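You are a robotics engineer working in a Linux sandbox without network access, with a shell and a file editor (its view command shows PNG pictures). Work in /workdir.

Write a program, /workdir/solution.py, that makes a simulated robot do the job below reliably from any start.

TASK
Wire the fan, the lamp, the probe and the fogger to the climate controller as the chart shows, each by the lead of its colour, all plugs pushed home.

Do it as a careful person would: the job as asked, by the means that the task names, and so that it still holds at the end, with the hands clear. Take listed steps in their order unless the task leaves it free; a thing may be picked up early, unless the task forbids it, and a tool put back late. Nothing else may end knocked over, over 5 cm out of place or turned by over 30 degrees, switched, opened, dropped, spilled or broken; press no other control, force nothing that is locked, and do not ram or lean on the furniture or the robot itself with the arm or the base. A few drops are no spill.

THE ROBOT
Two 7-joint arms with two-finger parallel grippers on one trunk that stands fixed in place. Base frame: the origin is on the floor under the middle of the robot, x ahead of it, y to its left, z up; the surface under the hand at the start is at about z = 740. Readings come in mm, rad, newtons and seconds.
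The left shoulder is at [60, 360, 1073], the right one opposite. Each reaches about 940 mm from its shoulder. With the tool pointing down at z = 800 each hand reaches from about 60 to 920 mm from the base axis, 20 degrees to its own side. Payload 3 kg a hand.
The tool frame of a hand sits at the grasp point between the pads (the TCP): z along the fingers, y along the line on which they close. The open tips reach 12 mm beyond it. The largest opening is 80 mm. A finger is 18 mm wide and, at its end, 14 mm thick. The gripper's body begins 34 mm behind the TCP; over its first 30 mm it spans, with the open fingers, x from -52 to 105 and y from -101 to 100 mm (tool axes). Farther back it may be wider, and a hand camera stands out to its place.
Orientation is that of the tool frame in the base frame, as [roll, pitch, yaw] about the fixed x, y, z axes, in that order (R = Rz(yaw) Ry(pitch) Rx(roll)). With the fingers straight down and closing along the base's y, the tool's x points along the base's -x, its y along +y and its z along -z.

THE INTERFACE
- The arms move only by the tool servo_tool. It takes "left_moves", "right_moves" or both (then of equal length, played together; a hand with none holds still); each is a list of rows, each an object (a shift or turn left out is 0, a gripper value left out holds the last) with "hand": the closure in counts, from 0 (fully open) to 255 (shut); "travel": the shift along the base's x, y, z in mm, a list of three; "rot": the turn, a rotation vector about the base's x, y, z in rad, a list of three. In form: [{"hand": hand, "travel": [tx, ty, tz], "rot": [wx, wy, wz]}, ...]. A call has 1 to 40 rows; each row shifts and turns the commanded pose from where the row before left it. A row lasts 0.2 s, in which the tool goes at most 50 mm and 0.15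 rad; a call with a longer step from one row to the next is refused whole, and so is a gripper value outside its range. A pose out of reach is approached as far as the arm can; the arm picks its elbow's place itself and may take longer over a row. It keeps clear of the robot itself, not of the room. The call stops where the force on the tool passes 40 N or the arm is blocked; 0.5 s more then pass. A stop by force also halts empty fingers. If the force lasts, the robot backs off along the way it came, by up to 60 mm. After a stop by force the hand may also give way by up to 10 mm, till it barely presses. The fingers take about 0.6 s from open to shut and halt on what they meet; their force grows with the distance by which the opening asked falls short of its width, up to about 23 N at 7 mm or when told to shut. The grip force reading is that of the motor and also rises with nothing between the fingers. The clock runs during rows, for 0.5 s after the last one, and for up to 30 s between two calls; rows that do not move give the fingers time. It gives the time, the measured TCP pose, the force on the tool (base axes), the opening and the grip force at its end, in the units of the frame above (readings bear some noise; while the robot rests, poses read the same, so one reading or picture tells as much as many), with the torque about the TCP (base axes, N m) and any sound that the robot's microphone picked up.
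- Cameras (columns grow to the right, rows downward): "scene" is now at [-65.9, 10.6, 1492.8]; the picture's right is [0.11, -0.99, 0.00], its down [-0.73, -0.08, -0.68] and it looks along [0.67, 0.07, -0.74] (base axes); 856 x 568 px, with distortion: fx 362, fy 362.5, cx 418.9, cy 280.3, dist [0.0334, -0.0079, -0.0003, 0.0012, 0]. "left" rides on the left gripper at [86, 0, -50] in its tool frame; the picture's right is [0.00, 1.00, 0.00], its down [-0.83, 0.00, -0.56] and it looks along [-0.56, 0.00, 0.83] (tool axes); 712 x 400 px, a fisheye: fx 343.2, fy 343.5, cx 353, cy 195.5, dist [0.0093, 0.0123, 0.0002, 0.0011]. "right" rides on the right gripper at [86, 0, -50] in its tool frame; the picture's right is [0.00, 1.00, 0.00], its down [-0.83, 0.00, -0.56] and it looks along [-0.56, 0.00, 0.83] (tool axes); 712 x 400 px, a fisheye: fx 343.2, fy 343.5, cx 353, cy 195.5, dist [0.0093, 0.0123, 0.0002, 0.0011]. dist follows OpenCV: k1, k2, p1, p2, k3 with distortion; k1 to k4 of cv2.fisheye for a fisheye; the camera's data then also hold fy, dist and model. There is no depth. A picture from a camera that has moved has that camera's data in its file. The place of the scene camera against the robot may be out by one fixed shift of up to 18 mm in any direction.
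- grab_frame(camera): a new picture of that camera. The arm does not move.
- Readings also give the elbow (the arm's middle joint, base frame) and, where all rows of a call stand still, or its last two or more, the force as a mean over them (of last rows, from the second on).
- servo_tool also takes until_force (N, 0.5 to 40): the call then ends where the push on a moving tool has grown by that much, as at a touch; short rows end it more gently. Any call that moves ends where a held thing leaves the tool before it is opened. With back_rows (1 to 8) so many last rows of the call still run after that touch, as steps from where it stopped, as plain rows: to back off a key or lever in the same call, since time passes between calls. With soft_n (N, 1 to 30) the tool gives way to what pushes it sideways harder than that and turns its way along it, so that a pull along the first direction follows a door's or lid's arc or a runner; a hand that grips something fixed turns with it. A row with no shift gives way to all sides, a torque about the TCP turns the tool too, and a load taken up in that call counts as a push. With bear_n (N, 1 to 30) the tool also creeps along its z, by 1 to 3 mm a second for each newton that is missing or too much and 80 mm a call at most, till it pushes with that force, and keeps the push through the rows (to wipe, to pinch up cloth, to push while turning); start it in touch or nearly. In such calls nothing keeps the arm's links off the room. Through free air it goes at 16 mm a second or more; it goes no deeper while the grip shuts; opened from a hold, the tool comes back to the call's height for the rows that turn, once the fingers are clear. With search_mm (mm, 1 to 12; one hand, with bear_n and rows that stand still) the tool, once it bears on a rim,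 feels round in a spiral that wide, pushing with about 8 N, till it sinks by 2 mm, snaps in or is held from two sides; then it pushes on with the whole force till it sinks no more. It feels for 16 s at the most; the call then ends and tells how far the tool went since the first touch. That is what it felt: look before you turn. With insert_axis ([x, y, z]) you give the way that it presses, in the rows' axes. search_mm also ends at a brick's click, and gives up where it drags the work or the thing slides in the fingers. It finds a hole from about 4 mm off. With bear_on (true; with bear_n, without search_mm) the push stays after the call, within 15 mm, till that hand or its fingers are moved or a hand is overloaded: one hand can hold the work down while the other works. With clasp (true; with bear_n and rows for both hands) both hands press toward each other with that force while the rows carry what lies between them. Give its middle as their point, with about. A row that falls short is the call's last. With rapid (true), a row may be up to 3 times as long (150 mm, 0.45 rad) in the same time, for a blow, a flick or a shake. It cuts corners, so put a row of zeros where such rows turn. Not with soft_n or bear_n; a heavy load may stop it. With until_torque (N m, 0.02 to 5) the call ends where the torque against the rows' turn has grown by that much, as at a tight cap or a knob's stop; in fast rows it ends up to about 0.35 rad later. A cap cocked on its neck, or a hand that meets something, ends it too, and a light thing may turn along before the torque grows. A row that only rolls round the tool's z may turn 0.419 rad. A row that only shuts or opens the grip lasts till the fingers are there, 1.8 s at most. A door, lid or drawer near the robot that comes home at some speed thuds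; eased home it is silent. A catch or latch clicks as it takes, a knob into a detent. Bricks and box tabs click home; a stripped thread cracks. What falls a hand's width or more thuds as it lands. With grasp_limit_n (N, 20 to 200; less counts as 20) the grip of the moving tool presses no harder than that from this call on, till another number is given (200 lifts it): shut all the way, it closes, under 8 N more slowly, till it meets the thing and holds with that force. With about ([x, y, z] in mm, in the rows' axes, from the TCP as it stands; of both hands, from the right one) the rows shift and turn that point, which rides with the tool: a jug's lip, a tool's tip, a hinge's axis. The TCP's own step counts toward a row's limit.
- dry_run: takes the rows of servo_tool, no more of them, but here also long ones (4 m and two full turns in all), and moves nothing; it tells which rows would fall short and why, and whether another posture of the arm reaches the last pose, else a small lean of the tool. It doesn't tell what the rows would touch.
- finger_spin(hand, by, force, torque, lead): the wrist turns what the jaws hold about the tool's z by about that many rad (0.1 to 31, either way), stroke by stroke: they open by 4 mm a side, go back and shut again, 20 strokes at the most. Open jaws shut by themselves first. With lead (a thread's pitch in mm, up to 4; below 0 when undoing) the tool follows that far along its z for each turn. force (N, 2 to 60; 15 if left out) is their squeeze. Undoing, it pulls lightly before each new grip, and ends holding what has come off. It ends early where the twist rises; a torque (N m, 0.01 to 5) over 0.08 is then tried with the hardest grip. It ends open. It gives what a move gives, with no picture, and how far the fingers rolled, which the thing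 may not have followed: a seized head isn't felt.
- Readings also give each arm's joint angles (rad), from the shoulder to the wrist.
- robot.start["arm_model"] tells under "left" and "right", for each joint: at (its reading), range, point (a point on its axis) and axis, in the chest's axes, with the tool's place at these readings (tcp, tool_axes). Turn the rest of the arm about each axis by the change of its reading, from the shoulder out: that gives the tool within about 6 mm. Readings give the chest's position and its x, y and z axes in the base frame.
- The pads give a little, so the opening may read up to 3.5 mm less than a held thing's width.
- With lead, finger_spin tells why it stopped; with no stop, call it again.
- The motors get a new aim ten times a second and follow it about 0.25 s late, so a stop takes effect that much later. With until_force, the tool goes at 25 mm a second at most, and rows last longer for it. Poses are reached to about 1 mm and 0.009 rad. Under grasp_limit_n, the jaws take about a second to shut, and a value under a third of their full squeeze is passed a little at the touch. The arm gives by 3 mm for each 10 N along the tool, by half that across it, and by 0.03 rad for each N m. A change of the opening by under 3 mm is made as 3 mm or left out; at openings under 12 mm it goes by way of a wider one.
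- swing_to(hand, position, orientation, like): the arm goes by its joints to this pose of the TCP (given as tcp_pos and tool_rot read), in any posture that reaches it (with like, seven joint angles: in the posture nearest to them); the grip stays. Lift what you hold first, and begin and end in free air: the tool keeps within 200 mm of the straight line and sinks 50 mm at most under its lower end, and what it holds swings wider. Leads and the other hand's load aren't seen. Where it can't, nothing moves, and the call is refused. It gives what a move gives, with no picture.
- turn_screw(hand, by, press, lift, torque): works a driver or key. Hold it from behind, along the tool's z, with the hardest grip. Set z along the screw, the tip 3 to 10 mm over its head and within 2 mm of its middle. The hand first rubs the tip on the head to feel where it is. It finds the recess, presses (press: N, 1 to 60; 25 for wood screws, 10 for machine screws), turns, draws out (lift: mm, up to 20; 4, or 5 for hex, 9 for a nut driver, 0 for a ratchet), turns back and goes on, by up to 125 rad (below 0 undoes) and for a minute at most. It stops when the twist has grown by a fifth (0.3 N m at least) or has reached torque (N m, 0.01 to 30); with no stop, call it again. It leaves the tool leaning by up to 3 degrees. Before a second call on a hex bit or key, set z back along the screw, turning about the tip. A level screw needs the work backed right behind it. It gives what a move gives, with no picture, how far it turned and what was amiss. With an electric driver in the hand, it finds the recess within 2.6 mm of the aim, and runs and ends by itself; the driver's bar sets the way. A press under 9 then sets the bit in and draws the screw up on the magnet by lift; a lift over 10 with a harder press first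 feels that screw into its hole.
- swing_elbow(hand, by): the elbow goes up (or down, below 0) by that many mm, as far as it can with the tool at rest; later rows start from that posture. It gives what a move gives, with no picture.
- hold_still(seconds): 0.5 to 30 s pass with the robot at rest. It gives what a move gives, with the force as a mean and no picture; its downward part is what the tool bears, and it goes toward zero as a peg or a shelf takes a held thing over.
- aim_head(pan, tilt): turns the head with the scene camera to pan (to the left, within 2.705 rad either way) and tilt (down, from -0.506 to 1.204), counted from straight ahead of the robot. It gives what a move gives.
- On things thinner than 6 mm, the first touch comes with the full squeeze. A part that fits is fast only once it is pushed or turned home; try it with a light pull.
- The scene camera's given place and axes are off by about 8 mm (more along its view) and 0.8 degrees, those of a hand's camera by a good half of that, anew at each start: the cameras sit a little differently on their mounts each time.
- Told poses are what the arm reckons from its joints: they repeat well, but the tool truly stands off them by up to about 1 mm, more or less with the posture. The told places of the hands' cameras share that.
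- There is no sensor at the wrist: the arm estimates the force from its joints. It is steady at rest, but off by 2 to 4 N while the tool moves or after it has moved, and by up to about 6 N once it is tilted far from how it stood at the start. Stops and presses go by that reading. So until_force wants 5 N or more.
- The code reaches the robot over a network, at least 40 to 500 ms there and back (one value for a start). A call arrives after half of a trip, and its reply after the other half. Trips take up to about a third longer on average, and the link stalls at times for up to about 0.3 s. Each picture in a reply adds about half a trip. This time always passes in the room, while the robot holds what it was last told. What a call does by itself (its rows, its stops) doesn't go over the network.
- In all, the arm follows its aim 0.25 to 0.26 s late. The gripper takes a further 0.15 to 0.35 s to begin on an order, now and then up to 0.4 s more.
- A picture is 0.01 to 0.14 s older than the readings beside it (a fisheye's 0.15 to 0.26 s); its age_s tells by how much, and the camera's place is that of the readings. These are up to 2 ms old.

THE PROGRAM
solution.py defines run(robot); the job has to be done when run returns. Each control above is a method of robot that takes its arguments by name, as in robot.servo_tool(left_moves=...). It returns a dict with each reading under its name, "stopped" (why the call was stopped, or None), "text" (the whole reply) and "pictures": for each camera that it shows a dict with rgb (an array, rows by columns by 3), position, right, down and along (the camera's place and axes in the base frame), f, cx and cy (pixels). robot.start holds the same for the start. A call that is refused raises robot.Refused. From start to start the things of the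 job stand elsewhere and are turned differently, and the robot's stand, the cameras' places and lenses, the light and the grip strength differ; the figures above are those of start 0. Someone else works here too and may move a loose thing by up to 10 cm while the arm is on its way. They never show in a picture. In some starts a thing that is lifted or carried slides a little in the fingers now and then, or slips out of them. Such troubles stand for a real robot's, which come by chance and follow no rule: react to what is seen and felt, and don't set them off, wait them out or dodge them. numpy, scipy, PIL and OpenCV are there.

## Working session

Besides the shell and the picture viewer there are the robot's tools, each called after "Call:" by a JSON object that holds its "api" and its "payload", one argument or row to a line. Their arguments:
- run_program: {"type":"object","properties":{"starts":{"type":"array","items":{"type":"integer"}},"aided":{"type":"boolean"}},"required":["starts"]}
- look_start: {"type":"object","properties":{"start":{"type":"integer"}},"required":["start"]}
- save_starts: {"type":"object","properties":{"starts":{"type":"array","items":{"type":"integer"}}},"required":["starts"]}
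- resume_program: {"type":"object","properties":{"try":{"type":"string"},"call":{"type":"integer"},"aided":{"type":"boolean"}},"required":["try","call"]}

Start 0 reads:
clock: 0.0
left_tcp_pos: [498.8, 233.6, 1083.1]
left_tool_rot: [3.14, 0.0, -3.136]
left_ft_force: [0.0, 0.0, 0.0]
left_torque: [0.0, 0.0, 0.0]
left_grip_width: 80.1
left_grasp_force: 0.1
left_joint angles: [0.117, -0.286, 0.154, 2.346, 0.047, 1.079, 0.248]
left_elbow: [48.0, 349.1, 1398.9]
right_tcp_pos: [521.4, -221.0, 1092.6]
right_tool_rot: [3.141, 0.0, 3.142]
right_ft_force: [0.0, 0.0, 0.0]
right_torque: [0.0, 0.0, 0.0]
right_grip_width: 80.1
right_grasp_force: 0.0
right_joint angles: [0.162, -0.213, 0.122, 2.251, 0.03, 1.103, 0.271]
right_elbow: [71.0, -348.0, 1399.0]
chest position: [-0.0, 0.1, 1073.0]
chest axes: [[1.0, -0.0002, 0.0], [0.0002, 1.0, 0.0], [0.0, 0.0, 1.0]]
head pan, tilt: [0.108, 0.826]
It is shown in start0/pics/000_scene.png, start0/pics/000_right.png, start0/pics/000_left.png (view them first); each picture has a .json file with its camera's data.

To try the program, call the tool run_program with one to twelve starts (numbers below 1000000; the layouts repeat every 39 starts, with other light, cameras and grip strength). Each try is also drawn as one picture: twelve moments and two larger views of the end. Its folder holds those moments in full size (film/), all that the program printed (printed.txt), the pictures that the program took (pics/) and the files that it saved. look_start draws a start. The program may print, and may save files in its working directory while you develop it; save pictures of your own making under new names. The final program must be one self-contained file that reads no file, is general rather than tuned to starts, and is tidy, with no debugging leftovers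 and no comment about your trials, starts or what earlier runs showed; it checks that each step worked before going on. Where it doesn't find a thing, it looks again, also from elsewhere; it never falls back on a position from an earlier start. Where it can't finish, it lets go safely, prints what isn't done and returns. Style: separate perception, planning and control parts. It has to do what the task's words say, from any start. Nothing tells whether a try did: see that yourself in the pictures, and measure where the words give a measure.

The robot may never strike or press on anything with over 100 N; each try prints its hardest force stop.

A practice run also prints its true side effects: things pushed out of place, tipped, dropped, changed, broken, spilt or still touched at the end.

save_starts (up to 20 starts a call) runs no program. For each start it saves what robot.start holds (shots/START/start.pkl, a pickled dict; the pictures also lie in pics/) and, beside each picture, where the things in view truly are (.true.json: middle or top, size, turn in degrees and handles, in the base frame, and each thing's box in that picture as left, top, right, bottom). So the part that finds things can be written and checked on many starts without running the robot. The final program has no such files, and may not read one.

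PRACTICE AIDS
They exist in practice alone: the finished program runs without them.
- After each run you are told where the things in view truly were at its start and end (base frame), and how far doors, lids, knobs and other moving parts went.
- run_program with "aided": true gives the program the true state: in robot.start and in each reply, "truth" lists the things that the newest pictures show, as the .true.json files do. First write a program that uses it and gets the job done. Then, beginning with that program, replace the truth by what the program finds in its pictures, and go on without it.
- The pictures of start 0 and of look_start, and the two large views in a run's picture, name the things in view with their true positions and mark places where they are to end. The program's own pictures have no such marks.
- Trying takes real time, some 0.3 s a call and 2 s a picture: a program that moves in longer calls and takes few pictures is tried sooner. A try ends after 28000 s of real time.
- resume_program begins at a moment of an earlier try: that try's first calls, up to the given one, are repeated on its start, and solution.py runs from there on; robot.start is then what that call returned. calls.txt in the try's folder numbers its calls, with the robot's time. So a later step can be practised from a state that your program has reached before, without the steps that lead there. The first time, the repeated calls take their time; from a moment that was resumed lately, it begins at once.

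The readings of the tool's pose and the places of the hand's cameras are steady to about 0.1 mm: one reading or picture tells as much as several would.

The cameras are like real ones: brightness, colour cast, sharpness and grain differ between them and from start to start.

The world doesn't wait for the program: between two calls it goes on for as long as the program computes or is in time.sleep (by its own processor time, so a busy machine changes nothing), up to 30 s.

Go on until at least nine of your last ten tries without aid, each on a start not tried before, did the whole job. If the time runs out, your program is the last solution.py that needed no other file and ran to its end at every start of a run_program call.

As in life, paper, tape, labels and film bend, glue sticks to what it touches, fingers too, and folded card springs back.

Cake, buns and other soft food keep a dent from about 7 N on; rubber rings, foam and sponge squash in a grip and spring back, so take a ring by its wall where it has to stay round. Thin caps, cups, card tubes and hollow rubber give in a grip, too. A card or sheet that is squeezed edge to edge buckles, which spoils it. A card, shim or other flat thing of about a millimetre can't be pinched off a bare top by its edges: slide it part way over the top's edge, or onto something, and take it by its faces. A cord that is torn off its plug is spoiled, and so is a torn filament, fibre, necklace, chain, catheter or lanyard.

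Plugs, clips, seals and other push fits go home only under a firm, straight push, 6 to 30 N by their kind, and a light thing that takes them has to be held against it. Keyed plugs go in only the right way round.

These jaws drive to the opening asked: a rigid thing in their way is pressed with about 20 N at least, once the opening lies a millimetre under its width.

```bash
cd /workdir; ls -laR . | head -50; cat start0/pics/*.json; nproc; free -g; python3 -V; python3 -c "import cv2, scipy, numpy; print(cv2.__version__, scipy.__version__, numpy.__version__)"
```

```text
.:
total 16
drwxr-xr-x  4 agent agent 4096 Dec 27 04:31 .
drwxr-xr-x 22 root  root  4096 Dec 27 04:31 ..
drwxr-xr-x  2 agent agent 4096 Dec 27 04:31 pics
drwxr-xr-x  3 agent agent 4096 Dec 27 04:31 start0

./pics:
total 8
drwxr-xr-x 2 agent agent 4096 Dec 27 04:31 .
drwxr-xr-x 4 agent agent 4096 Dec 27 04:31 ..

./start0:
total 12
drwxr-xr-x 3 agent agent 4096 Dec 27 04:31 .
drwxr-xr-x 4 agent agent 4096 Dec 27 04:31 ..
drwxr-xr-x 2 agent agent 4096 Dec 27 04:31 pics

./start0/pics:
total 1408
drwxr-xr-x 2 agent agent   4096 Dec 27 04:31 .
drwxr-xr-x 3 agent agent   4096 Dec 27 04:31 ..
-rw-r--r-- 1 agent agent    268 Jan  1  1970 000_left.json
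-rw-r--r-- 1 agent agent 383301 Jan  1  1970 000_left.png
-rw-r--r-- 1 agent agent    271 Jan  1  1970 000_right.json
-rw-r--r-- 1 agent agent 405688 Jan  1  1970 000_right.png
-rw-r--r-- 1 agent agent    272 Jan  1  1970 000_scene.json
-rw-r--r-- 1 agent agent 625521 Jan  1  1970 000_scene.png
{"position": [412.6, 232.8, 1133.8], "right": [-0.0057, 1.0, 0.0012], "down": [0.8269, 0.0041, 0.5624], "along": [0.5624, 0.0042, -0.8269], "f": 343.2, "cx": 353.0, "cy": 195.5, "fy": 343.5, "dist": [0.0093, 0.0123, 0.0002, 0.0011], "model": "fisheye", "age_s": 0.248}{"position": [435.6, -221.0, 1143.1], "right": [-0.0003, 1.0, -0.0003], "down": [0.8271, 0.0005, 0.5621], "along": [0.5621, -0.0001, -0.8271], "f": 343.2, "cx": 353.0, "cy": 195.5, "fy": 343.5, "dist": [0.0093, 0.0123, 0.0002, 0.0011], "model": "fisheye", "age_s": 0.233}{"position": [-65.9, 10.6, 1492.8], "right": [0.1074, -0.9942, 0.0], "down": [-0.731, -0.079, -0.6778], "along": [0.6739, 0.0728, -0.7352], "f": 362.0, "cx": 418.9, "cy": 280.3, "fy": 362.5, "dist": [0.0334, -0.0079, -0.0003, 0.0012, 0], "model": "radial", "age_s": 0.029}2
               total        used        free      shared  buff/cache   available
Mem:               3           0           3           0           0           3
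Swap:              0           0           0
Python 3.13.15
4.12.0 1.16.1 2.3.5
```

View /workdir/start0/pics/000_scene.png

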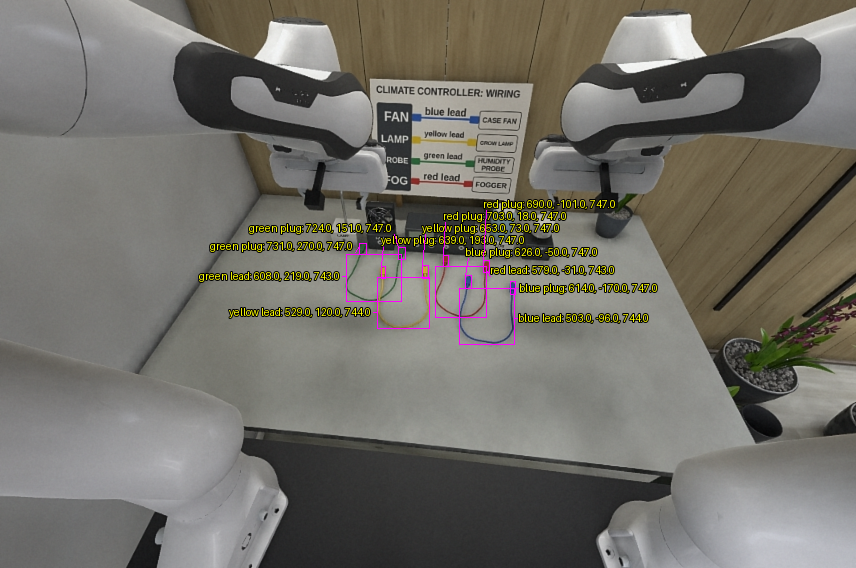

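View /workdir/start0/pics/000_right.png

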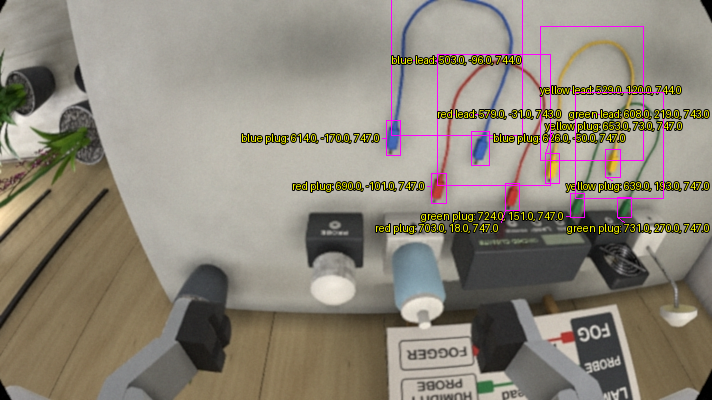

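View /workdir/start0/pics/000_left.png

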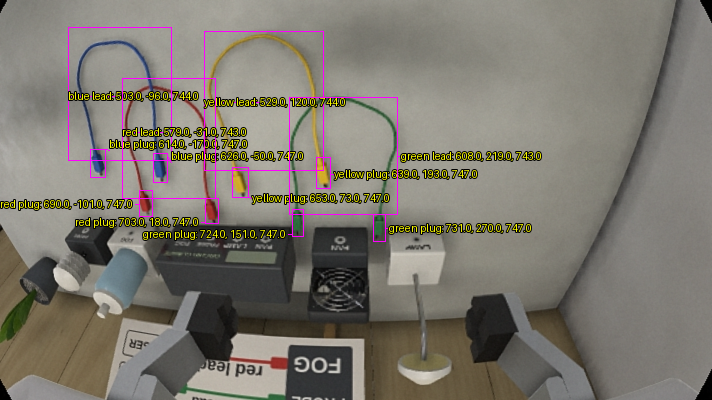

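Call:
{"api": "save_starts", "payload": {
  "starts": [0,1,2,3,4,5,6,7,8,9,10,11,12,13,14,15,16,17,18,19]
}}

```text
shots/0: start.pkl, pics/000_scene.true.json, pics/000_right.true.json, pics/000_left.true.json
shots/1: start.pkl, pics/000_scene.true.json, pics/000_right.true.json, pics/000_left.true.json
shots/2: start.pkl, pics/000_scene.true.json, pics/000_right.true.json, pics/000_left.true.json
shots/3: start.pkl, pics/000_scene.true.json, pics/000_right.true.json, pics/000_left.true.json
shots/4: start.pkl, pics/000_scene.true.json, pics/000_right.true.json, pics/000_left.true.json
shots/5: start.pkl, pics/000_scene.true.json, pics/000_right.true.json, pics/000_left.true.json
shots/6: start.pkl, pics/000_scene.true.json, pics/000_right.true.json, pics/000_left.true.json
shots/7: start.pkl, pics/000_scene.true.json, pics/000_right.true.json, pics/000_left.true.json
shots/8: start.pkl, pics/000_scene.true.json, pics/000_right.true.json, pics/000_left.true.json
shots/9: start.pkl, pics/000_scene.true.json, pics/000_right.true.json, pics/000_left.true.json
shots/10: start.pkl, pics/000_scene.true.json, pics/000_right.true.json, pics/000_left.true.json
shots/11: start.pkl, pics/000_scene.true.json, pics/000_right.true.json, pics/000_left.true.json
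shots/12: start.pkl, pics/000_scene.true.json, pics/000_right.true.json, pics/000_left.true.json
shots/13: start.pkl, pics/000_scene.true.json, pics/000_right.true.json, pics/000_left.true.json
shots/14: start.pkl, pics/000_scene.true.json, pics/000_right.true.json, pics/000_left.true.json
shots/15: start.pkl, pics/000_scene.true.json, pics/000_right.true.json, pics/000_left.true.json
shots/16: start.pkl, pics/000_scene.true.json, pics/000_right.true.json, pics/000_left.true.json
shots/17: start.pkl, pics/000_scene.true.json, pics/000_right.true.json, pics/000_left.true.json
shots/18: start.pkl, pics/000_scene.true.json, pics/000_right.true.json, pics/000_left.true.json
shots/19: start.pkl, pics/000_scene.true.json, pics/000_right.true.json, pics/000_left.true.json
```

Call:
{"api": "look_start", "payload": {
  "start": 1
}}

```text
clock: 0.0
left_tcp_pos: [533.0, 341.9, 1055.2]
left_tool_rot: [3.142, 0.002, -3.142]
left_ft_force: [0.0, 0.0, 0.0]
left_torque: [0.0, 0.0, 0.0]
left_grip_width: 80.2
left_grasp_force: 0.0
left_joint angles: [0.016, -0.204, 0.023, 2.342, 0.005, 1.002, 0.035]
left_elbow: [77.0, 358.0, 1399.1]
right_tcp_pos: [523.5, -130.9, 1059.5]
right_tool_rot: [3.141, 0.0, 3.142]
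right_ft_force: [0.0, 0.0, 0.0]
right_torque: [0.0, 0.0, 0.0]
right_grip_width: 80.2
right_grasp_force: 0.1
right_joint angles: [0.374, -0.079, 0.086, 2.192, 0.009, 1.028, 0.454]
right_elbow: [110.9, -333.0, 1393.9]
chest position: [0.0, 0.1, 1073.1]
chest axes: [[1.0, -0.0002, 0.0], [0.0002, 1.0, 0.0], [0.0, 0.0, 1.0]]
head pan, tilt: [0.155, 0.794]
pictures: runs/002_start1/pics/000_scene.png, runs/002_start1/pics/000_right.png, runs/002_start1/pics/000_left.png
```

Call:
{"api": "save_starts", "payload": {
  "starts": [20,21,22,23,24,25]
}}

```text
shots/20: start.pkl, pics/000_scene.true.json, pics/000_right.true.json, pics/000_left.true.json
shots/21: start.pkl, pics/000_scene.true.json, pics/000_right.true.json, pics/000_left.true.json
shots/22: start.pkl, pics/000_scene.true.json, pics/000_right.true.json, pics/000_left.true.json
shots/23: start.pkl, pics/000_scene.true.json, pics/000_right.true.json, pics/000_left.true.json
shots/24: start.pkl, pics/000_scene.true.json, pics/000_right.true.json, pics/000_left.true.json
shots/25: start.pkl, pics/000_scene.true.json, pics/000_right.true.json, pics/000_left.true.json
```

```bash
cd /workdir; ls shots/0 shots/0/pics; cat shots/0/pics/000_scene.true.json; echo; python3 -c "
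import pickle
s=pickle.load(open('shots/0/start.pkl','rb'))
for k,v in s.items():
    if k=='pictures':
        for c,p in v.items(): print(c,{a:(b if a!='rgb' else b.shape) for a,b in p.items()})
    else: print(k,':',v)
"
```

```text
shots/0:
pics
start.pkl

shots/0/pics:
000_left.json
000_left.png
000_left.true.json
000_right.json
000_right.png
000_right.true.json
000_scene.json
000_scene.png
000_scene.true.json
{"time_s": 0.0, "things": [{"name": "blue lead", "centre": [503.0, -96.0, 744.0], "corners": [[605.0, -47.0, 747.0], [455.0, -43.0, 744.0], [448.0, -141.0, 742.0], [592.0, -167.0, 747.0]], "top_z": 747.0, "box": [459, 288, 514, 344]}, {"name": "blue plug", "centre": [626.0, -50.0, 747.0], "size": [14.0, 14.0, 48.0], "yaw": -97.0, "tilt": 90, "foot_top_z": [740.0, 754.0], "box": [465, 275, 471, 288]}, {"name": "blue plug", "centre": [614.0, -170.0, 747.0], "size": [14.0, 14.0, 48.0], "yaw": -96.0, "tilt": 90, "foot_top_z": [740.0, 754.0], "box": [510, 281, 515, 294]}, {"name": "yellow lead", "centre": [529.0, 120.0, 744.0], "corners": [[631.0, 71.0, 747.0], [617.0, 189.0, 747.0], [468.0, 157.0, 743.0], [486.0, 67.0, 742.0]], "top_z": 747.0, "box": [377, 277, 429, 328]}, {"name": "yellow plug", "centre": [639.0, 193.0, 747.0], "size": [14.0, 14.0, 48.0], "yaw": -81.0, "tilt": 90, "foot_top_z": [740.0, 754.0], "box": [381, 266, 385, 278]}, {"name": "yellow plug", "centre": [653.0, 73.0, 747.0], "size": [14.0, 14.0, 48.0], "yaw": -84.0, "tilt": 90, "foot_top_z": [740.0, 754.0], "box": [422, 265, 428, 278]}, {"name": "green lead", "centre": [608.0, 219.0, 743.0], "corners": [[707.0, 272.0, 747.0], [564.0, 277.0, 742.0], [546.0, 184.0, 742.0], [700.0, 152.0, 747.0]], "top_z": 747.0, "box": [346, 254, 401, 301]}, {"name": "green plug", "centre": [731.0, 270.0, 747.0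], "size": [14.0, 14.0, 52.0], "yaw": -94.0, "tilt": 90, "foot_top_z": [740.0, 754.0], "box": [359, 243, 366, 254]}, {"name": "green plug", "centre": [724.0, 151.0, 747.0], "size": [14.0, 14.0, 52.0], "yaw": -94.0, "tilt": 90, "foot_top_z": [740.0, 754.0], "box": [398, 247, 405, 259]}, {"name": "red lead", "centre": [579.0, -31.0, 743.0], "corners": [[682.0, 18.0, 747.0], [540.0, 26.0, 742.0], [515.0, -63.0, 742.0], [669.0, -99.0, 747.0]], "top_z": 747.0, "box": [435, 266, 486, 317]}, {"name": "red plug", "centre": [703.0, 18.0, 747.0], "size": [14.0, 14.0, 48.0], "yaw": -91.0, "tilt": 90, "foot_top_z": [740.0, 754.0], "box": [443, 255, 448, 266]}, {"name": "red plug", "centre": [690.0, -101.0, 747.0], "size": [14.0, 14.0, 48.0], "yaw": -96.0, "tilt": 90, "foot_top_z": [740.0, 754.0], "box": [483, 260, 489, 272]}]}
stopped : None
text : clock: 0.0
left_tcp_pos: [498.8, 233.6, 1083.1]
left_tool_rot: [3.14, 0.0, -3.136]
left_ft_force: [0.0, 0.0, 0.0]
left_torque: [0.0, 0.0, 0.0]
left_grip_width: 80.1
left_grasp_force: 0.1
left_joint angles: [0.117, -0.286, 0.154, 2.346, 0.047, 1.079, 0.248]
left_elbow: [48.0, 349.1, 1398.9]
right_tcp_pos: [521.4, -221.0, 1092.6]
right_tool_rot: [3.141, 0.0, 3.142]
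right_ft_force: [0.0, 0.0, 0.0]
right_torque: [0.0, 0.0, 0.0]
right_grip_width: 80.1
right_grasp_force: 0.0
right_joint angles: [0.162, -0.213, 0.122, 2.251, 0.03, 1.103, 0.271]
right_elbow: [71.0, -348.0, 1399.0]
chest position: [-0.0, 0.1, 1073.0]
chest axes: [[1.0, -0.0002, 0.0], [0.0002, 1.0, 0.0], [0.0, 0.0, 1.0]]
head pan, tilt: [0.108, 0.826]
clock : 0.0
left_tcp_pos : [498.8, 233.6, 1083.1]
left_tool_rot : [3.14, 0.0, -3.136]
left_ft_force : [0.0, 0.0, 0.0]
left_torque : [0.0, 0.0, 0.0]
left_grip_width : 80.1
left_grasp_force : 0.1
left_joint angles : [0.117, -0.286, 0.154, 2.346, 0.047, 1.079, 0.248]
left_elbow : [48.0, 349.1, 1398.9]
right_tcp_pos : [521.4, -221.0, 1092.6]
right_tool_rot : [3.141, 0.0, 3.142]
right_ft_force : [0.0, 0.0, 0.0]
right_torque : [0.0, 0.0, 0.0]
right_grip_width : 80.1
right_grasp_force : 0.0
right_joint angles : [0.162, -0.213, 0.122, 2.251, 0.03, 1.103, 0.271]
right_elbow : [71.0, -348.0, 1399.0]
chest position : [-0.0, 0.1, 1073.0]
chest axes : [[1.0, -0.0002, 0.0], [0.0002, 1.0, 0.0], [0.0, 0.0, 1.0]]
head pan, tilt : [0.108, 0.826]
scene {'position': array([ -65.9,   10.6, 1492.8]), 'right': array([ 0.1074, -0.9942,  0.    ]), 'down': array([-0.731 , -0.079 , -0.6778]), 'along': array([ 0.6739,  0.0728, -0.7352]), 'f': 362.0, 'cx': 418.9, 'cy': 280.3, 'fy': 362.5, 'dist': array([ 0.0334, -0.0079, -0.0003,  0.0012,  0.    ]), 'model': 'radial', 'age_s': 0.029, 'rgb': (568, 856, 3)}
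right {'position': array([ 435.6, -221. , 1143.1]), 'right': array([-3.e-04,  1.e+00, -3.e-04]), 'down': array([8.271e-01, 5.000e-04, 5.621e-01]), 'along': array([ 5.621e-01, -1.000e-04, -8.271e-01]), 'f': 343.2, 'cx': 353.0, 'cy': 195.5, 'fy': 343.5, 'dist': array([0.0093, 0.0123, 0.0002, 0.0011]), 'model': 'fisheye', 'age_s': 0.233, 'rgb': (400, 712, 3)}
left {'position': array([ 412.6,  232.8, 1133.8]), 'right': array([-0.0057,  1.    ,  0.0012]), 'down': array([0.8269, 0.0041, 0.5624]), 'along': array([ 0.5624,  0.0042, -0.8269]), 'f': 343.2, 'cx': 353.0, 'cy': 195.5, 'fy': 343.5, 'dist': array([0.0093, 0.0123, 0.0002, 0.0011]), 'model': 'fisheye', 'age_s': 0.248, 'rgb': (400, 712, 3)}
arm_model : {'left': {'at': [0.11746, -0.28554, 0.15376, 2.34607, 0.04712, 1.07896, 0.24766], 'range': [[-2.86234, 2.86234], [-1.72788, 1.72788], [-2.86234, 2.86234], [0.10472, 3.03687], [-2.86234, 2.86234], [-0.57596, 3.12414], [-3.64774, 2.07694]], 'point': [[60.0, 360.0, 0.0], [60.0, 360.0, 0.0], [-28.4, 370.4, 303.2], [47.8, 348.7, 326.2], [413.2, 254.4, 217.3], [413.2, 254.4, 217.3], [498.6, 233.4, 110.2]], 'axis': [[0.0, 0.0, -1.0], [0.1172, 0.9931, 0.0], [0.2798, -0.033, -0.9595], [0.2618, 0.9642, 0.0432], [-0.8556, 0.2111, 0.4727], [0.2404, 0.9707, 0.0016], [0.0001, -0.0017, 1.0]], 'slides': [False, False, False, False, False, False, False], 'tcp': [498.6, 233.6, 10.2], 'tool_axes': [[-1.0, -0.0048, 0.0001], [-0.0048, 1.0, 0.0017], [-0.0001, 0.0017, -1.0]]}, 'right': {'at': [0.16319, -0.2138, 0.12287, 2.25113, 0.02897, 1.10357, 0.27053], 'range': [[-2.86234, 2.86234], [-1.72788, 1.72788], [-2.86234, 2.86234], [0.10472, 3.03687], [-2.86234, 2.86234], [-0.57596, 3.12414], [-3.64774, 2.07694]], 'point': [[60.0, -360.0, 0.0], [60.0, -360.0, 0.0], [-6.1, -370.9, 308.8], [71.2, -347.9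, 326.2], [436.7, -244.3, 226.6], [436.7, -244.3, 226.6], [521.4, -220.8, 119.5]], 'axis': [[0.0, 0.0, 1.0], [-0.1624, 0.9867, 0.0], [-0.2093, -0.0345, 0.9772], [-0.2793, 0.9598, -0.026], [0.8602, 0.2381, -0.451], [-0.2668, 0.9637, -0.0001], [-0.0006, -0.0003, -1.0]], 'slides': [False, False, False, False, False, False, False], 'tcp': [521.4, -220.8, 19.5], 'tool_axes': [[-1.0, 0.0005, 0.0006], [0.0005, 1.0, -0.0003], [-0.0006, -0.0003, -1.0]]}}
```

View /workdir/runs/002_start1/pics/000_scene.png

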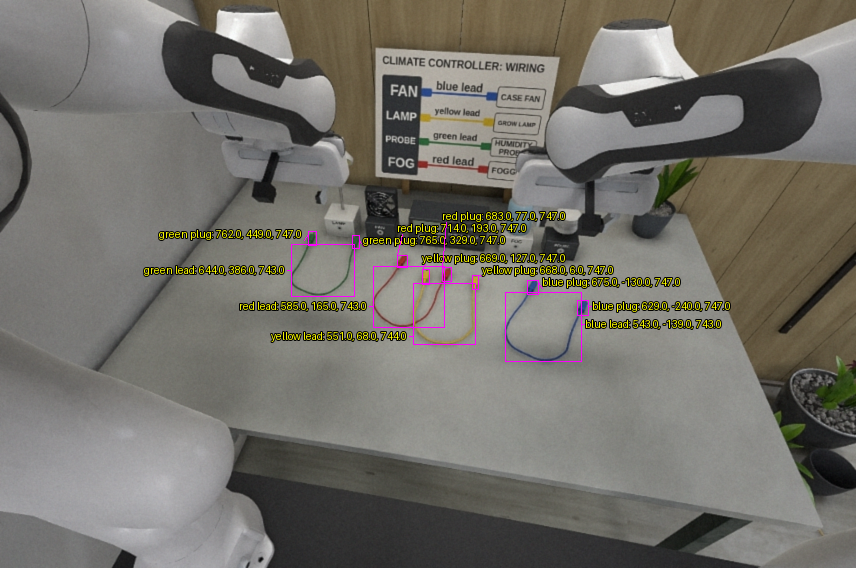

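```bash
cd /workdir; mkdir -p dev view; cat > dev/mont.py <<'E'
import cv2, numpy as np, pickle
for part,rng in enumerate([range(0,12),range(12,24)]):
    ims=[]
    for i in rng:
        s=pickle.load(open(f'shots/{i}/start.pkl','rb'))
        im=s['pictures']['scene']['rgb'][30:400,230:660,::-1].copy()
        cv2.putText(im,str(i),(5,25),0,0.9,(0,0,255),2)
        ims.append(im)
    cv2.imwrite(f'view/m{part}.png',np.vstack([np.hstack(ims[k:k+4]) for k in range(0,12,4)]))
E
python3 dev/mont.py
```

```text
(no output)
```

View /workdir/view/m0.png

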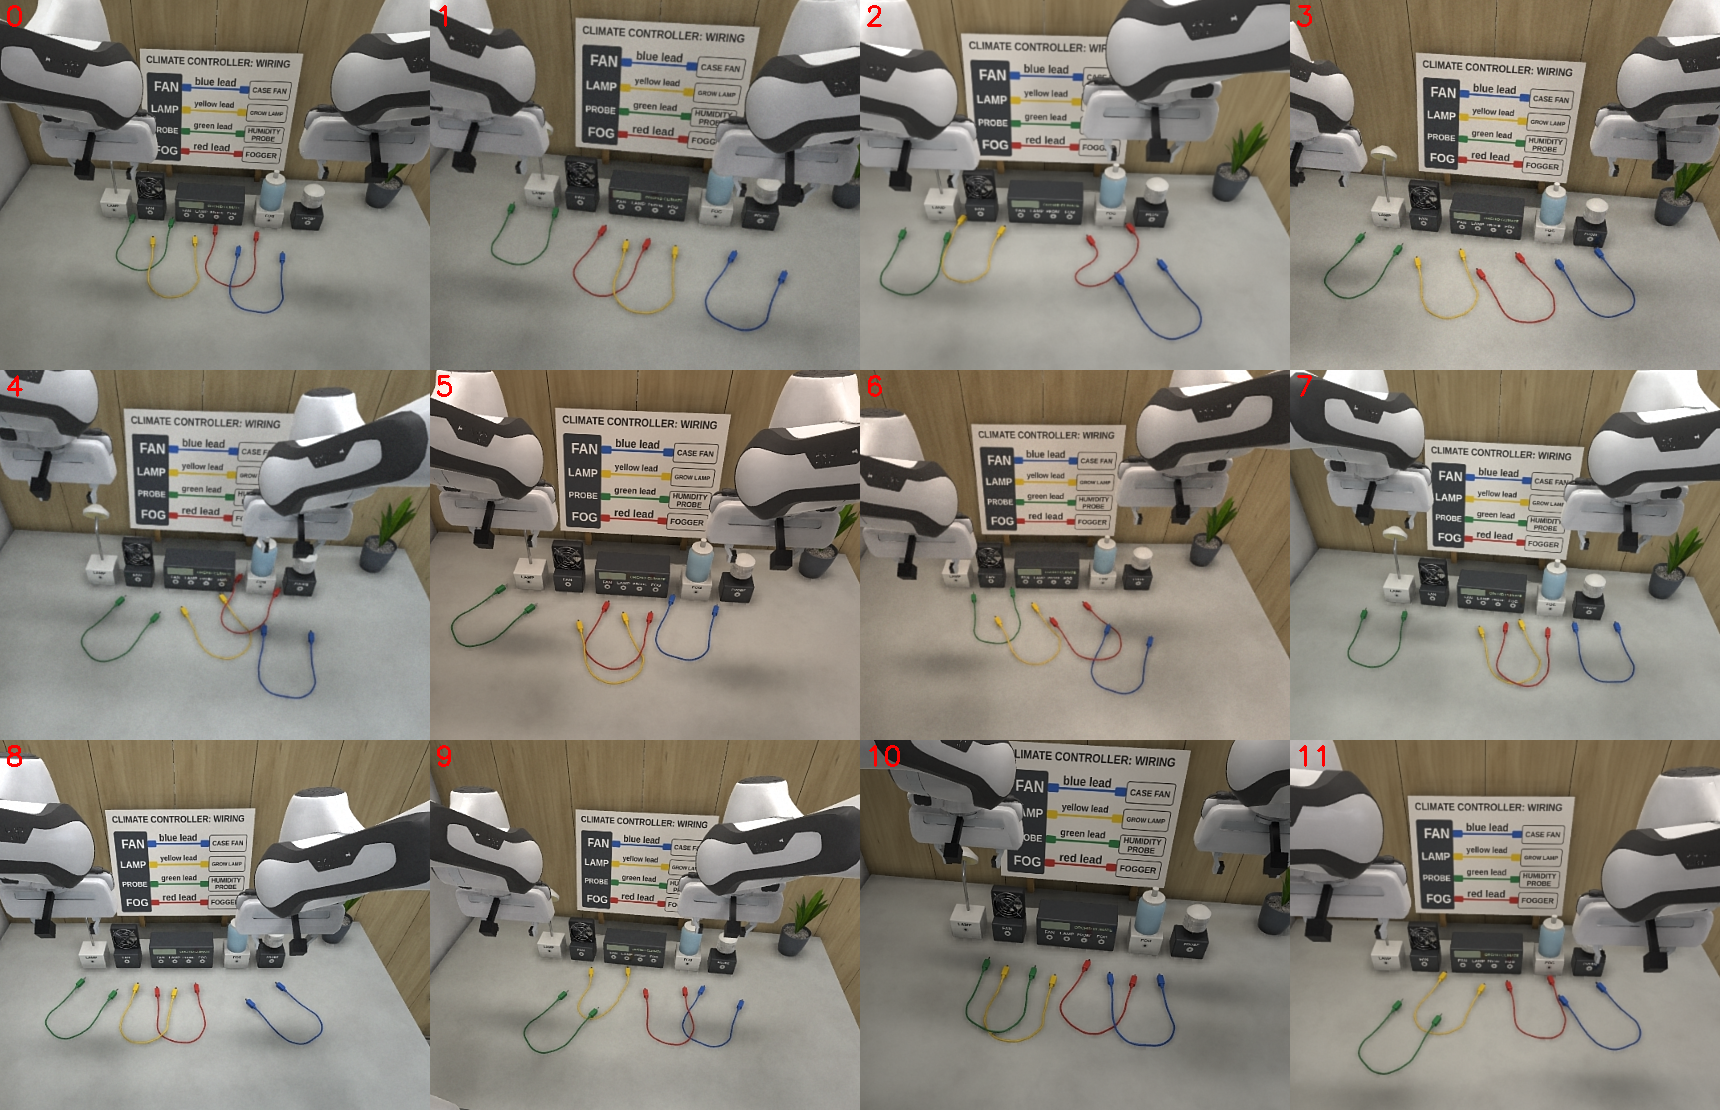

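View /workdir/view/m1.png

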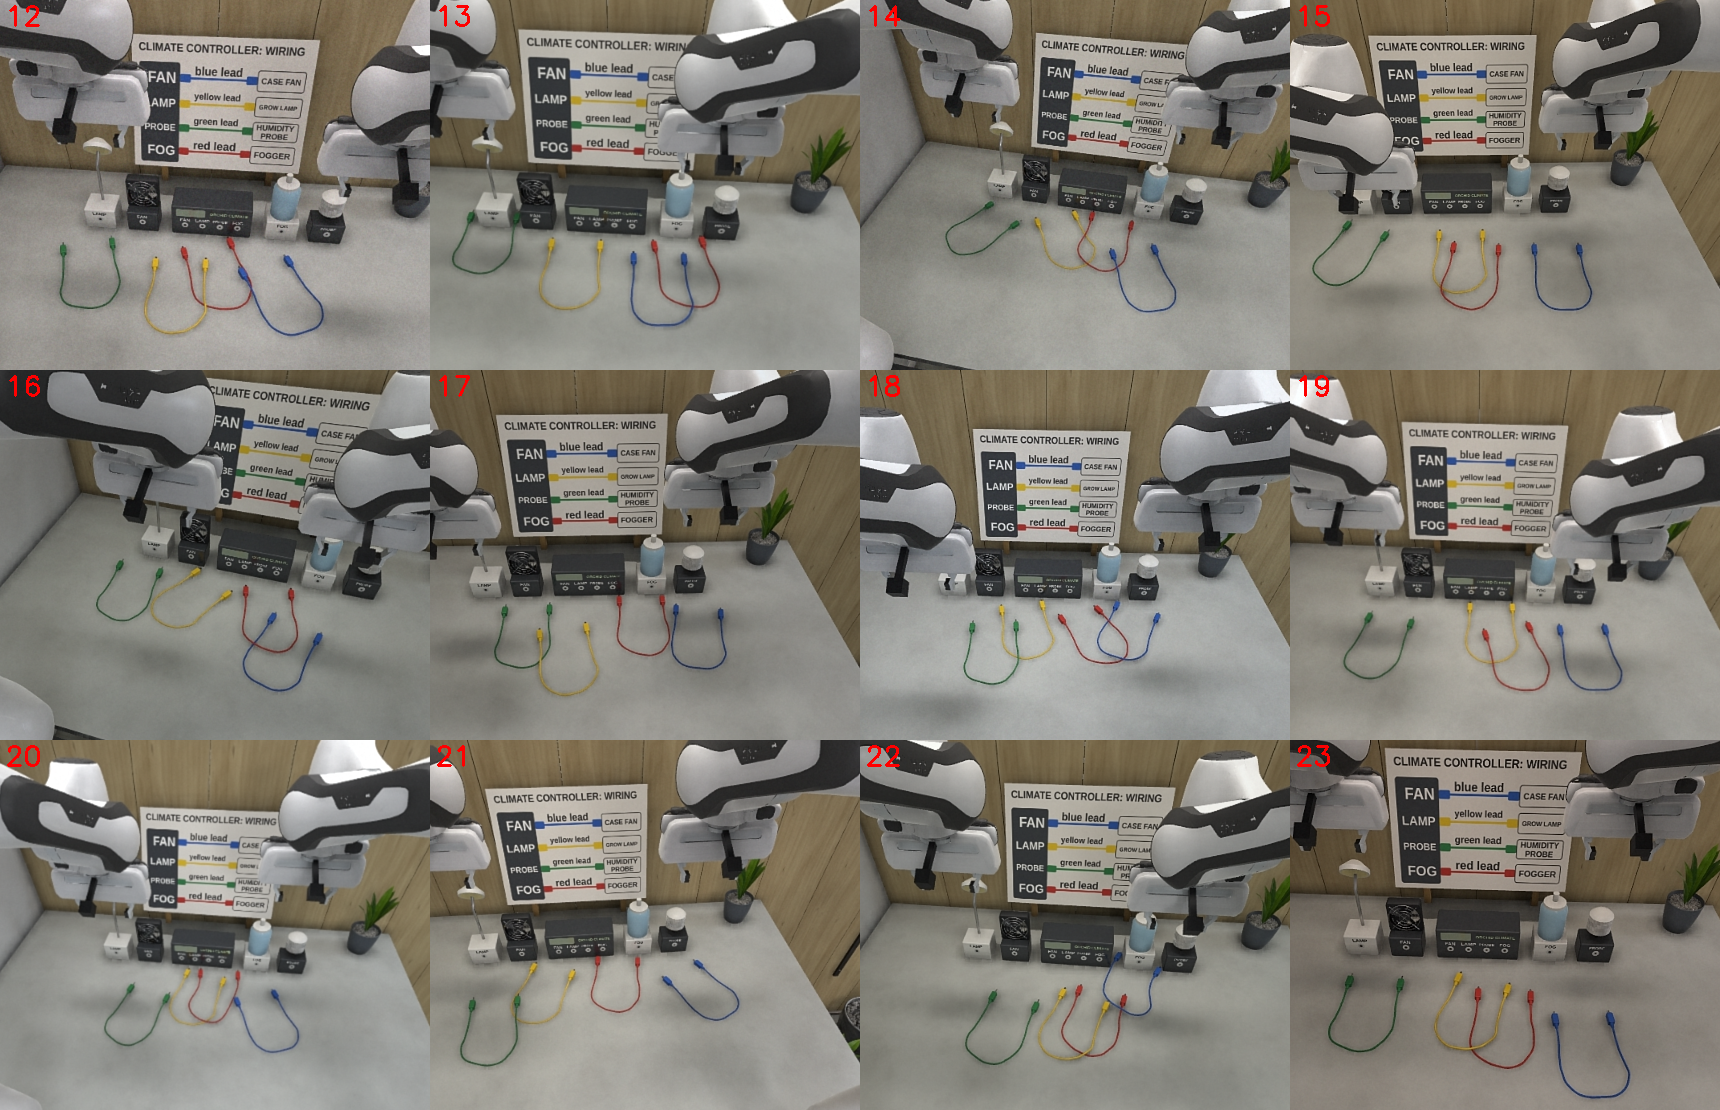

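```bash
cd /workdir; python3 - <<'E'
import json
for i in range(26):
    t=json.load(open(f'shots/{i}/pics/000_scene.true.json'))['things']
    print(i,' | '.join(f"{x['name'][0]} {x['centre'][0]:.0f},{x['centre'][1]:.0f},{x['centre'][2]:.0f} {x.get('yaw')} {x.get('tilt')}" for x in t if 'plug' in x['name']), [x['name'] for x in t if 'plug' not in x['name'] and 'lead' not in x['name']])
E
cat > solution.py <<'E'
import numpy as np, pickle
from scipy.spatial.transform import Rotation as Rot
def pose(r,h): return np.array(r[h+'_tcp_pos']), Rot.from_euler('xyz',r[h+'_tool_rot'])
def tool(yaw,tilt):
    return Rot.from_euler('z',yaw,degrees=True)*Rot.from_euler('y',-tilt,degrees=True)*Rot.from_matrix(np.diag([-1.,1,-1]))
def run(robot):
    st={'r':robot.start}
    def go(h,p,R,hand=None,**k):
        p0,R0=pose(st['r'],h)
        d=np.array(p)-p0; w=(R*R0.inv()).as_rotvec()
        n=int(max(np.linalg.norm(d)/35,np.linalg.norm(w)/0.12))+1
        rows=[{'travel':list(d/n),'rot':list(w/n)} for _ in range(n)]
        if hand is not None: rows[0]['hand']=hand
        r=robot.servo_tool(**{h+'_moves':rows},**k); st['r']=r
        print(h,p,r['text'],list(r['pictures']))
        return r
    go('left',[560,200,880],tool(0,0))
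    r=robot.grab_frame(camera='left'); print(r['text'],r.keys())
    go('left',[640,193,800],tool(0,0))
    robot.grab_frame(camera='left')
    go('left',[640,100,850],tool(0,30))
    robot.grab_frame(camera='left')
    go('left',[680,40,850],tool(0,30))
    robot.grab_frame(camera='left')
    go('left',[680,250,850],tool(0,30))
    robot.grab_frame(camera='left')
    go('left',[500,350,1000],tool(0,0))
    go('right',[680,-170,850],tool(0,30))
    robot.grab_frame(camera='right')
    go('right',[614,-170,790],tool(-90,0))
    robot.grab_frame(camera='right')
    robot.grab_frame(camera='scene')
E
```

```text
0 b 626,-50,747 -97.0 90 | b 614,-170,747 -96.0 90 | y 639,193,747 -81.0 90 | y 653,73,747 -84.0 90 | g 731,270,747 -94.0 90 | g 724,151,747 -94.0 90 | r 703,18,747 -91.0 90 | r 690,-101,747 -96.0 90 []
1 b 675,-130,747 -113.0 90 | b 629,-240,747 -113.0 90 | y 669,127,747 -91.0 90 | y 668,6,747 -91.0 90 | g 762,449,747 -88.0 90 | g 765,329,747 -88.0 90 | r 714,193,747 -105.0 90 | r 683,77,747 -105.0 90 []
2 b 547,-148,747 -66.0 90 | b 596,-257,747 -66.0 90 | y 735,269,747 -109.0 90 | y 696,155,747 -109.0 90 | g 673,414,747 -92.0 90 | g 669,294,747 -92.0 90 | r 673,-83,747 -65.0 90 | r 724,-191,747 -65.0 90 []
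3 b 652,-116,747 -62.0 90 | b 709,-222,747 -62.0 90 | y 608,253,747 -68.0 90 | y 653,142,747 -68.0 90 | g 678,433,747 -104.0 90 | g 649,317,747 -104.0 90 | r 590,84,747 -53.0 90 | r 662,-12,747 -53.0 90 []
4 b 593,-142,747 -96.0 90 | b 580,-261,747 -96.0 90 | y 642,72,747 -61.0 90 | y 701,-33,747 -61.0 90 | g 671,256,747 -117.0 90 | g 616,149,747 -117.0 90 | r 793,-77,747 -116.0 90 | r 740,-185,747 -116.0 90 []
5 b 725,-73,747 -105.0 90 | b 694,-189,747 -105.0 90 | y 605,164,747 -72.0 89 | y 644,50,747 -73.0 90 | g 726,405,747 -124.0 90 | g 659,306,747 -124.0 90 | r 683,105,747 -105.0 90 | r 653,-14,747 -99.0 90 []
6 b 567,-139,747 -110.0 90 | b 526,-251,747 -110.0 90 | y 589,176,747 -60.0 88 | y 648,72,747 -60.0 90 | g 685,264,747 -77.0 90 | g 712,148,747 -77.0 90 | r 590,15,747 -56.0 90 | r 657,-85,747 -56.0 90 []
7 b 694,-158,747 -82.0 90 | b 709,-277,747 -82.0 90 | y 642,107,747 -69.0 90 | y 684,-6,747 -70.0 90 | g 670,459,747 -85.0 90 | g 680,340,747 -85.0 90 | r 666,39,747 -91.0 90 | r 662,-81,747 -91.0 90 []
8 b 578,-164,747 -55.0 90 | b 646,-263,747 -55.0 90 | y 641,178,747 -100.0 90 | y 620,60,747 -100.0 90 | g 666,353,747 -115.0 90 | g 616,244,747 -115.0 90 | r 624,112,747 -82.0 90 | r 640,-7,747 -82.0 90 []
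9 b 695,-133,747 -111.0 90 | b 652,-244,747 -111.0 90 | y 728,221,747 -81.0 90 | y 747,103,747 -81.0 90 | g 615,286,747 -117.0 90 | g 560,179,747 -117.0 90 | r 657,36,747 -78.0 90 | r 682,-82,747 -85.0 89 []
10 b 633,-55,747 -83.0 90 | b 643,-174,747 -83.0 90 | y 622,201,747 -96.0 90 | y 608,82,747 -97.0 90 | g 643,253,747 -95.0 90 | g 630,133,747 -97.0 90 | r 671,6,747 -107.0 90 | r 633,-109,747 -103.0 90 []
11 b 682,-168,747 -63.0 90 | b 736,-275,747 -63.0 90 | y 761,162,747 -112.0 90 | y 717,50,747 -112.0 90 | g 647,267,747 -113.0 90 | g 599,157,747 -113.0 90 | r 731,-25,747 -76.0 90 | r 759,-141,747 -76.0 90 []
12 b 608,-44,747 -64.0 89 | b 658,-152,747 -65.0 90 | y 618,165,747 -86.0 90 | y 626,45,747 -89.0 90 | g 641,398,747 -72.0 90 | g 678,284,747 -72.0 90 | r 660,99,747 -71.0 90 | r 706,-12,747 -69.0 90 []
13 b 649,15,747 -86.0 90 | b 657,-105,747 -87.0 90 | y 680,218,747 -89.0 90 | y 683,98,747 -89.0 90 | g 765,446,747 -87.0 90 | g 771,326,747 -87.0 90 | r 694,-34,747 -79.0 90 | r 718,-151,747 -79.0 90 []
14 b 567,-48,747 -70.0 89 | b 609,-161,747 -70.0 90 | y 643,182,747 -61.0 90 | y 698,77,747 -62.0 90 | g 689,347,747 -123.0 90 | g 623,246,747 -123.0 90 | r 704,27,747 -94.0 89 | r 689,-92,747 -96.0 90 []
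15 b 588,-169,747 -91.0 90 | b 585,-289,747 -91.0 90 | y 642,89,747 -91.0 90 | y 641,-31,747 -92.0 90 | g 687,351,747 -111.0 90 | g 644,239,747 -111.0 90 | r 598,48,747 -97.0 90 | r 588,-73,747 -95.0 90 ['stock orchid']
16 b 595,9,747 -106.0 90 | b 561,-106,747 -106.0 90 | y 701,242,747 -121.0 90 | y 640,138,747 -121.0 90 | g 670,458,747 -89.0 90 | g 672,338,747 -89.0 90 | r 669,92,747 -79.0 90 | r 691,-26,747 -79.0 90 []
17 b 666,-197,747 -100.0 90 | b 646,-315,747 -100.0 90 | y 586,165,747 -81.0 88 | y 605,46,747 -81.0 90 | g 677,268,747 -88.0 90 | g 680,148,747 -88.0 90 | r 705,-44,747 -90.0 90 | r 704,-164,747 -90.0 90 []
18 b 753,-164,747 -114.0 90 | b 706,-274,747 -114.0 90 | y 720,171,747 -79.0 90 | y 746,54,747 -78.0 90 | g 649,245,747 -85.0 90 | g 659,124,747 -83.0 90 | r 690,-4,747 -63.0 90 | r 733,-110,747 -57.0 88 []
19 b 626,-184,747 -86.0 90 | b 635,-304,747 -86.0 90 | y 697,63,747 -88.0 90 | y 701,-57,747 -88.0 90 | g 644,338,747 -98.0 90 | g 627,219,747 -98.0 90 | r 596,14,747 -73.0 89 | r 632,-102,747 -72.0 90 []
20 b 590,-32,747 -68.0 90 | b 634,-143,747 -68.0 90 | y 692,133,747 -102.0 90 | y 667,15,747 -102.0 90 | g 607,296,747 -103.0 90 | g 579,179,747 -103.0 90 | r 696,89,747 -88.0 90 | r 701,-30,747 -88.0 90 []
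21 b 611,-204,747 -60.0 90 | b 670,-308,747 -60.0 90 | y 698,182,747 -109.0 90 | y 659,69,747 -109.0 90 | g 572,337,747 -89.0 90 | g 575,217,747 -90.0 89 | r 711,-9,747 -97.0 90 | r 696,-128,747 -97.0 90 []
22 b 779,-81,747 -116.0 90 | b 726,-189,747 -116.0 90 | y 617,67,747 -107.0 90 | y 583,-48,747 -107.0 90 | g 590,249,747 -102.0 90 | g 565,132,747 -102.0 90 | r 633,24,747 -101.0 90 | r 610,-94,747 -101.0 90 []
23 b 545,-138,747 -86.0 90 | b 553,-257,747 -86.0 90 | y 660,82,747 -105.0 90 | y 628,-34,747 -105.0 90 | g 640,336,747 -92.0 90 | g 636,216,747 -92.0 90 | r 612,33,747 -91.0 90 | r 609,-87,747 -91.0 90 []
24 b 635,-138,747 -102.0 90 | b 609,-255,747 -102.0 90 | y 672,82,747 -85.0 90 | y 694,-36,747 -88.0 90 | g 708,337,747 -100.0 90 | g 687,218,747 -100.0 90 | r 736,1,747 -93.0 90 | r 731,-119,747 -93.0 90 []
25 b 565,-164,747 -53.0 90 | b 637,-260,747 -53.0 90 | y 712,186,747 -123.0 90 | y 647,85,747 -123.0 90 | g 575,349,747 -79.0 90 | g 598,231,747 -79.0 89 | r 590,24,747 -64.0 90 | r 642,-85,747 -64.0 90 []
```

Call:
{"api": "run_program", "payload": {
  "starts": [0],
  "aided": true
}}

```text
start 0: the program ran to its end; ended at 22 s after 16 calls; force stops 0; side effects: none; picture: runs/004_start0/film.png
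truly, at the start (base frame, mm): blue lead middle [503.0, -96.0, 744.0]; blue plug middle [626.0, -50.0, 747.0], turned -97.0 degrees; blue plug middle [614.0, -170.0, 747.0], turned -96.0 degrees; yellow lead middle [529.0, 120.0, 744.0]; yellow plug middle [639.0, 193.0, 747.0], turned -81.0 degrees; yellow plug middle [653.0, 73.0, 747.0], turned -84.0 degrees; green lead middle [608.0, 219.0, 743.0]; green plug middle [731.0, 270.0, 747.0], turned -94.0 degrees; green plug middle [724.0, 151.0, 747.0], turned -94.0 degrees; red lead middle [579.0, -31.0, 743.0]; red plug middle [703.0, 18.0, 747.0], turned -91.0 degrees; red plug middle [690.0, -101.0, 747.0], turned -96.0 degrees
truly, at the end (base frame, mm): blue lead middle [503.0, -96.0, 744.0]; blue plug middle [626.0, -50.0, 747.0], turned -97.0 degrees; blue plug middle [614.0, -170.0, 747.0], turned -96.0 degrees; yellow lead middle [529.0, 120.0, 744.0]; yellow plug middle [639.0, 193.0, 747.0], turned -81.0 degrees; yellow plug middle [653.0, 73.0, 747.0], turned -84.0 degrees; green lead middle [608.0, 219.0, 743.0]; green plug middle [731.0, 270.0, 747.0], turned -94.0 degrees; green plug middle [724.0, 151.0, 747.0], turned -94.0 degrees; red lead middle [579.0, -31.0, 743.0]; red plug middle [703.0, 18.0, 747.0], turned -91.0 degrees; red plug middle [690.0, -101.0, 747.0], turned -96.0 degrees; stock orchid middle [886.0, -484.0, 858.0], turned -70.0 degrees
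.826] []
left [500, 350, 1000] clock: 14.8
left_tcp_pos: [499.4, 350.8, 999.4]
left_tool_rot: [-3.138, 0.005, 3.14]
left_ft_force: [0.4, -0.2, 0.2]
left_torque: [-0.04, 0.24, -0.16]
left_grip_width: 80.1
left_grasp_force: 0.1
left_joint angles: [-0.161, -0.234, 0.182, 2.527, 0.061, 0.84, -0.026]
left_elbow: [68.0, 346.1, 1399.0]
right_tcp_pos: [521.4, -220.7, 1092.5]
right_tool_rot: [3.141, -0.002, 3.142]
right_ft_force: [-1.1, 1.3, -0.6]
right_torque: [-0.25, -0.17, 0.01]
right_grip_width: 80.1
right_grasp_force: 0.0
right_joint angles: [0.164, -0.215, 0.122, 2.251, 0.03, 1.103, 0.271]
right_elbow: [71.0, -348.0, 1399.0]
left joints allow a turn about the tool's z of: [3.665, -2.793]
chest position: [0.1, 0.2, 1073.0]
chest axes: [[1.0, 0.0001, -0.0001], [-0.0001, 1.0, -0.0001], [0.0001, 0.0001, 1.0]]
head pan, tilt: [0.108, 0.826] []
right [680, -170, 850] clock: 17.5
left_tcp_pos: [499.6, 350.6, 999.7]
left_tool_rot: [-3.138, 0.002, 3.14]
left_ft_force: [1.0, 1.3, 0.5]
left_torque: [-0.09, 0.24, -0.04]
left_grip_width: 80.1
left_grasp_force: 0.1
left_joint angles: [-0.161, -0.232, 0.182, 2.524, 0.059, 0.845, -0.024]
left_elbow: [69.0, 345.9, 1399.1]
right_tcp_pos: [679.3, -170.6, 851.4]
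right_tool_rot: [3.138, 0.523, 3.14]
right_ft_force: [-1.8, -1.1, 1.7]
right_torque: [0.04, -0.02, 0.13]
right_grip_width: 80.1
right_grasp_force: 0.1
right_joint angles: [0.492, 0.55, -0.278, 2.107, -0.724, -0.003, 1.018]
right_elbow: [275.9, -270.0, 1301.0]
right joints allow a turn about the tool's z of: [2.618, -5.061]
chest position: [0.1, 0.2, 1073.0]
chest axes: [[1.0, 0.0001, -0.0001], [-0.0001, 1.0, 0.0], [0.0001, 0.0, 1.0]]
head pan, tilt: [0.108, 0.826] []
right [614, -170, 790] clock: 21.5
left_tcp_pos: [499.5, 350.4, 999.8]
left_tool_rot: [-3.138, 0.002, 3.14]
left_ft_force: [1.8, 1.6, -0.1]
left_torque: [-0.02, 0.26, 0.09]
left_grip_width: 80.1
left_grasp_force: 0.0
left_joint angles: [-0.161, -0.232, 0.182, 2.522, 0.059, 0.845, -0.024]
left_elbow: [69.0, 345.9, 1399.1]
right_tcp_pos: [614.4, -170.5, 788.7]
right_tool_rot: [3.142, 0.005, 1.573]
right_ft_force: [0.7, -0.8, -0.1]
right_torque: [0.05, -0.03, 0.02]
right_grip_width: 80.1
right_grasp_force: 0.0
right_joint angles: [0.452, 0.579, -0.115, 2.063, 0.12, 0.504, 1.819]
right_elbow: [282.1, -262.8, 1292.1]
right joints allow a turn about the tool's z of: [0.873, -6.283]
chest position: [-0.0, 0.1, 1073.0]
chest axes: [[1.0, 0.0, 0.0], [0.0, 1.0, 0.0], [0.0, 0.0, 1.0]]
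head pan, tilt: [0.108, 0.826] []
```

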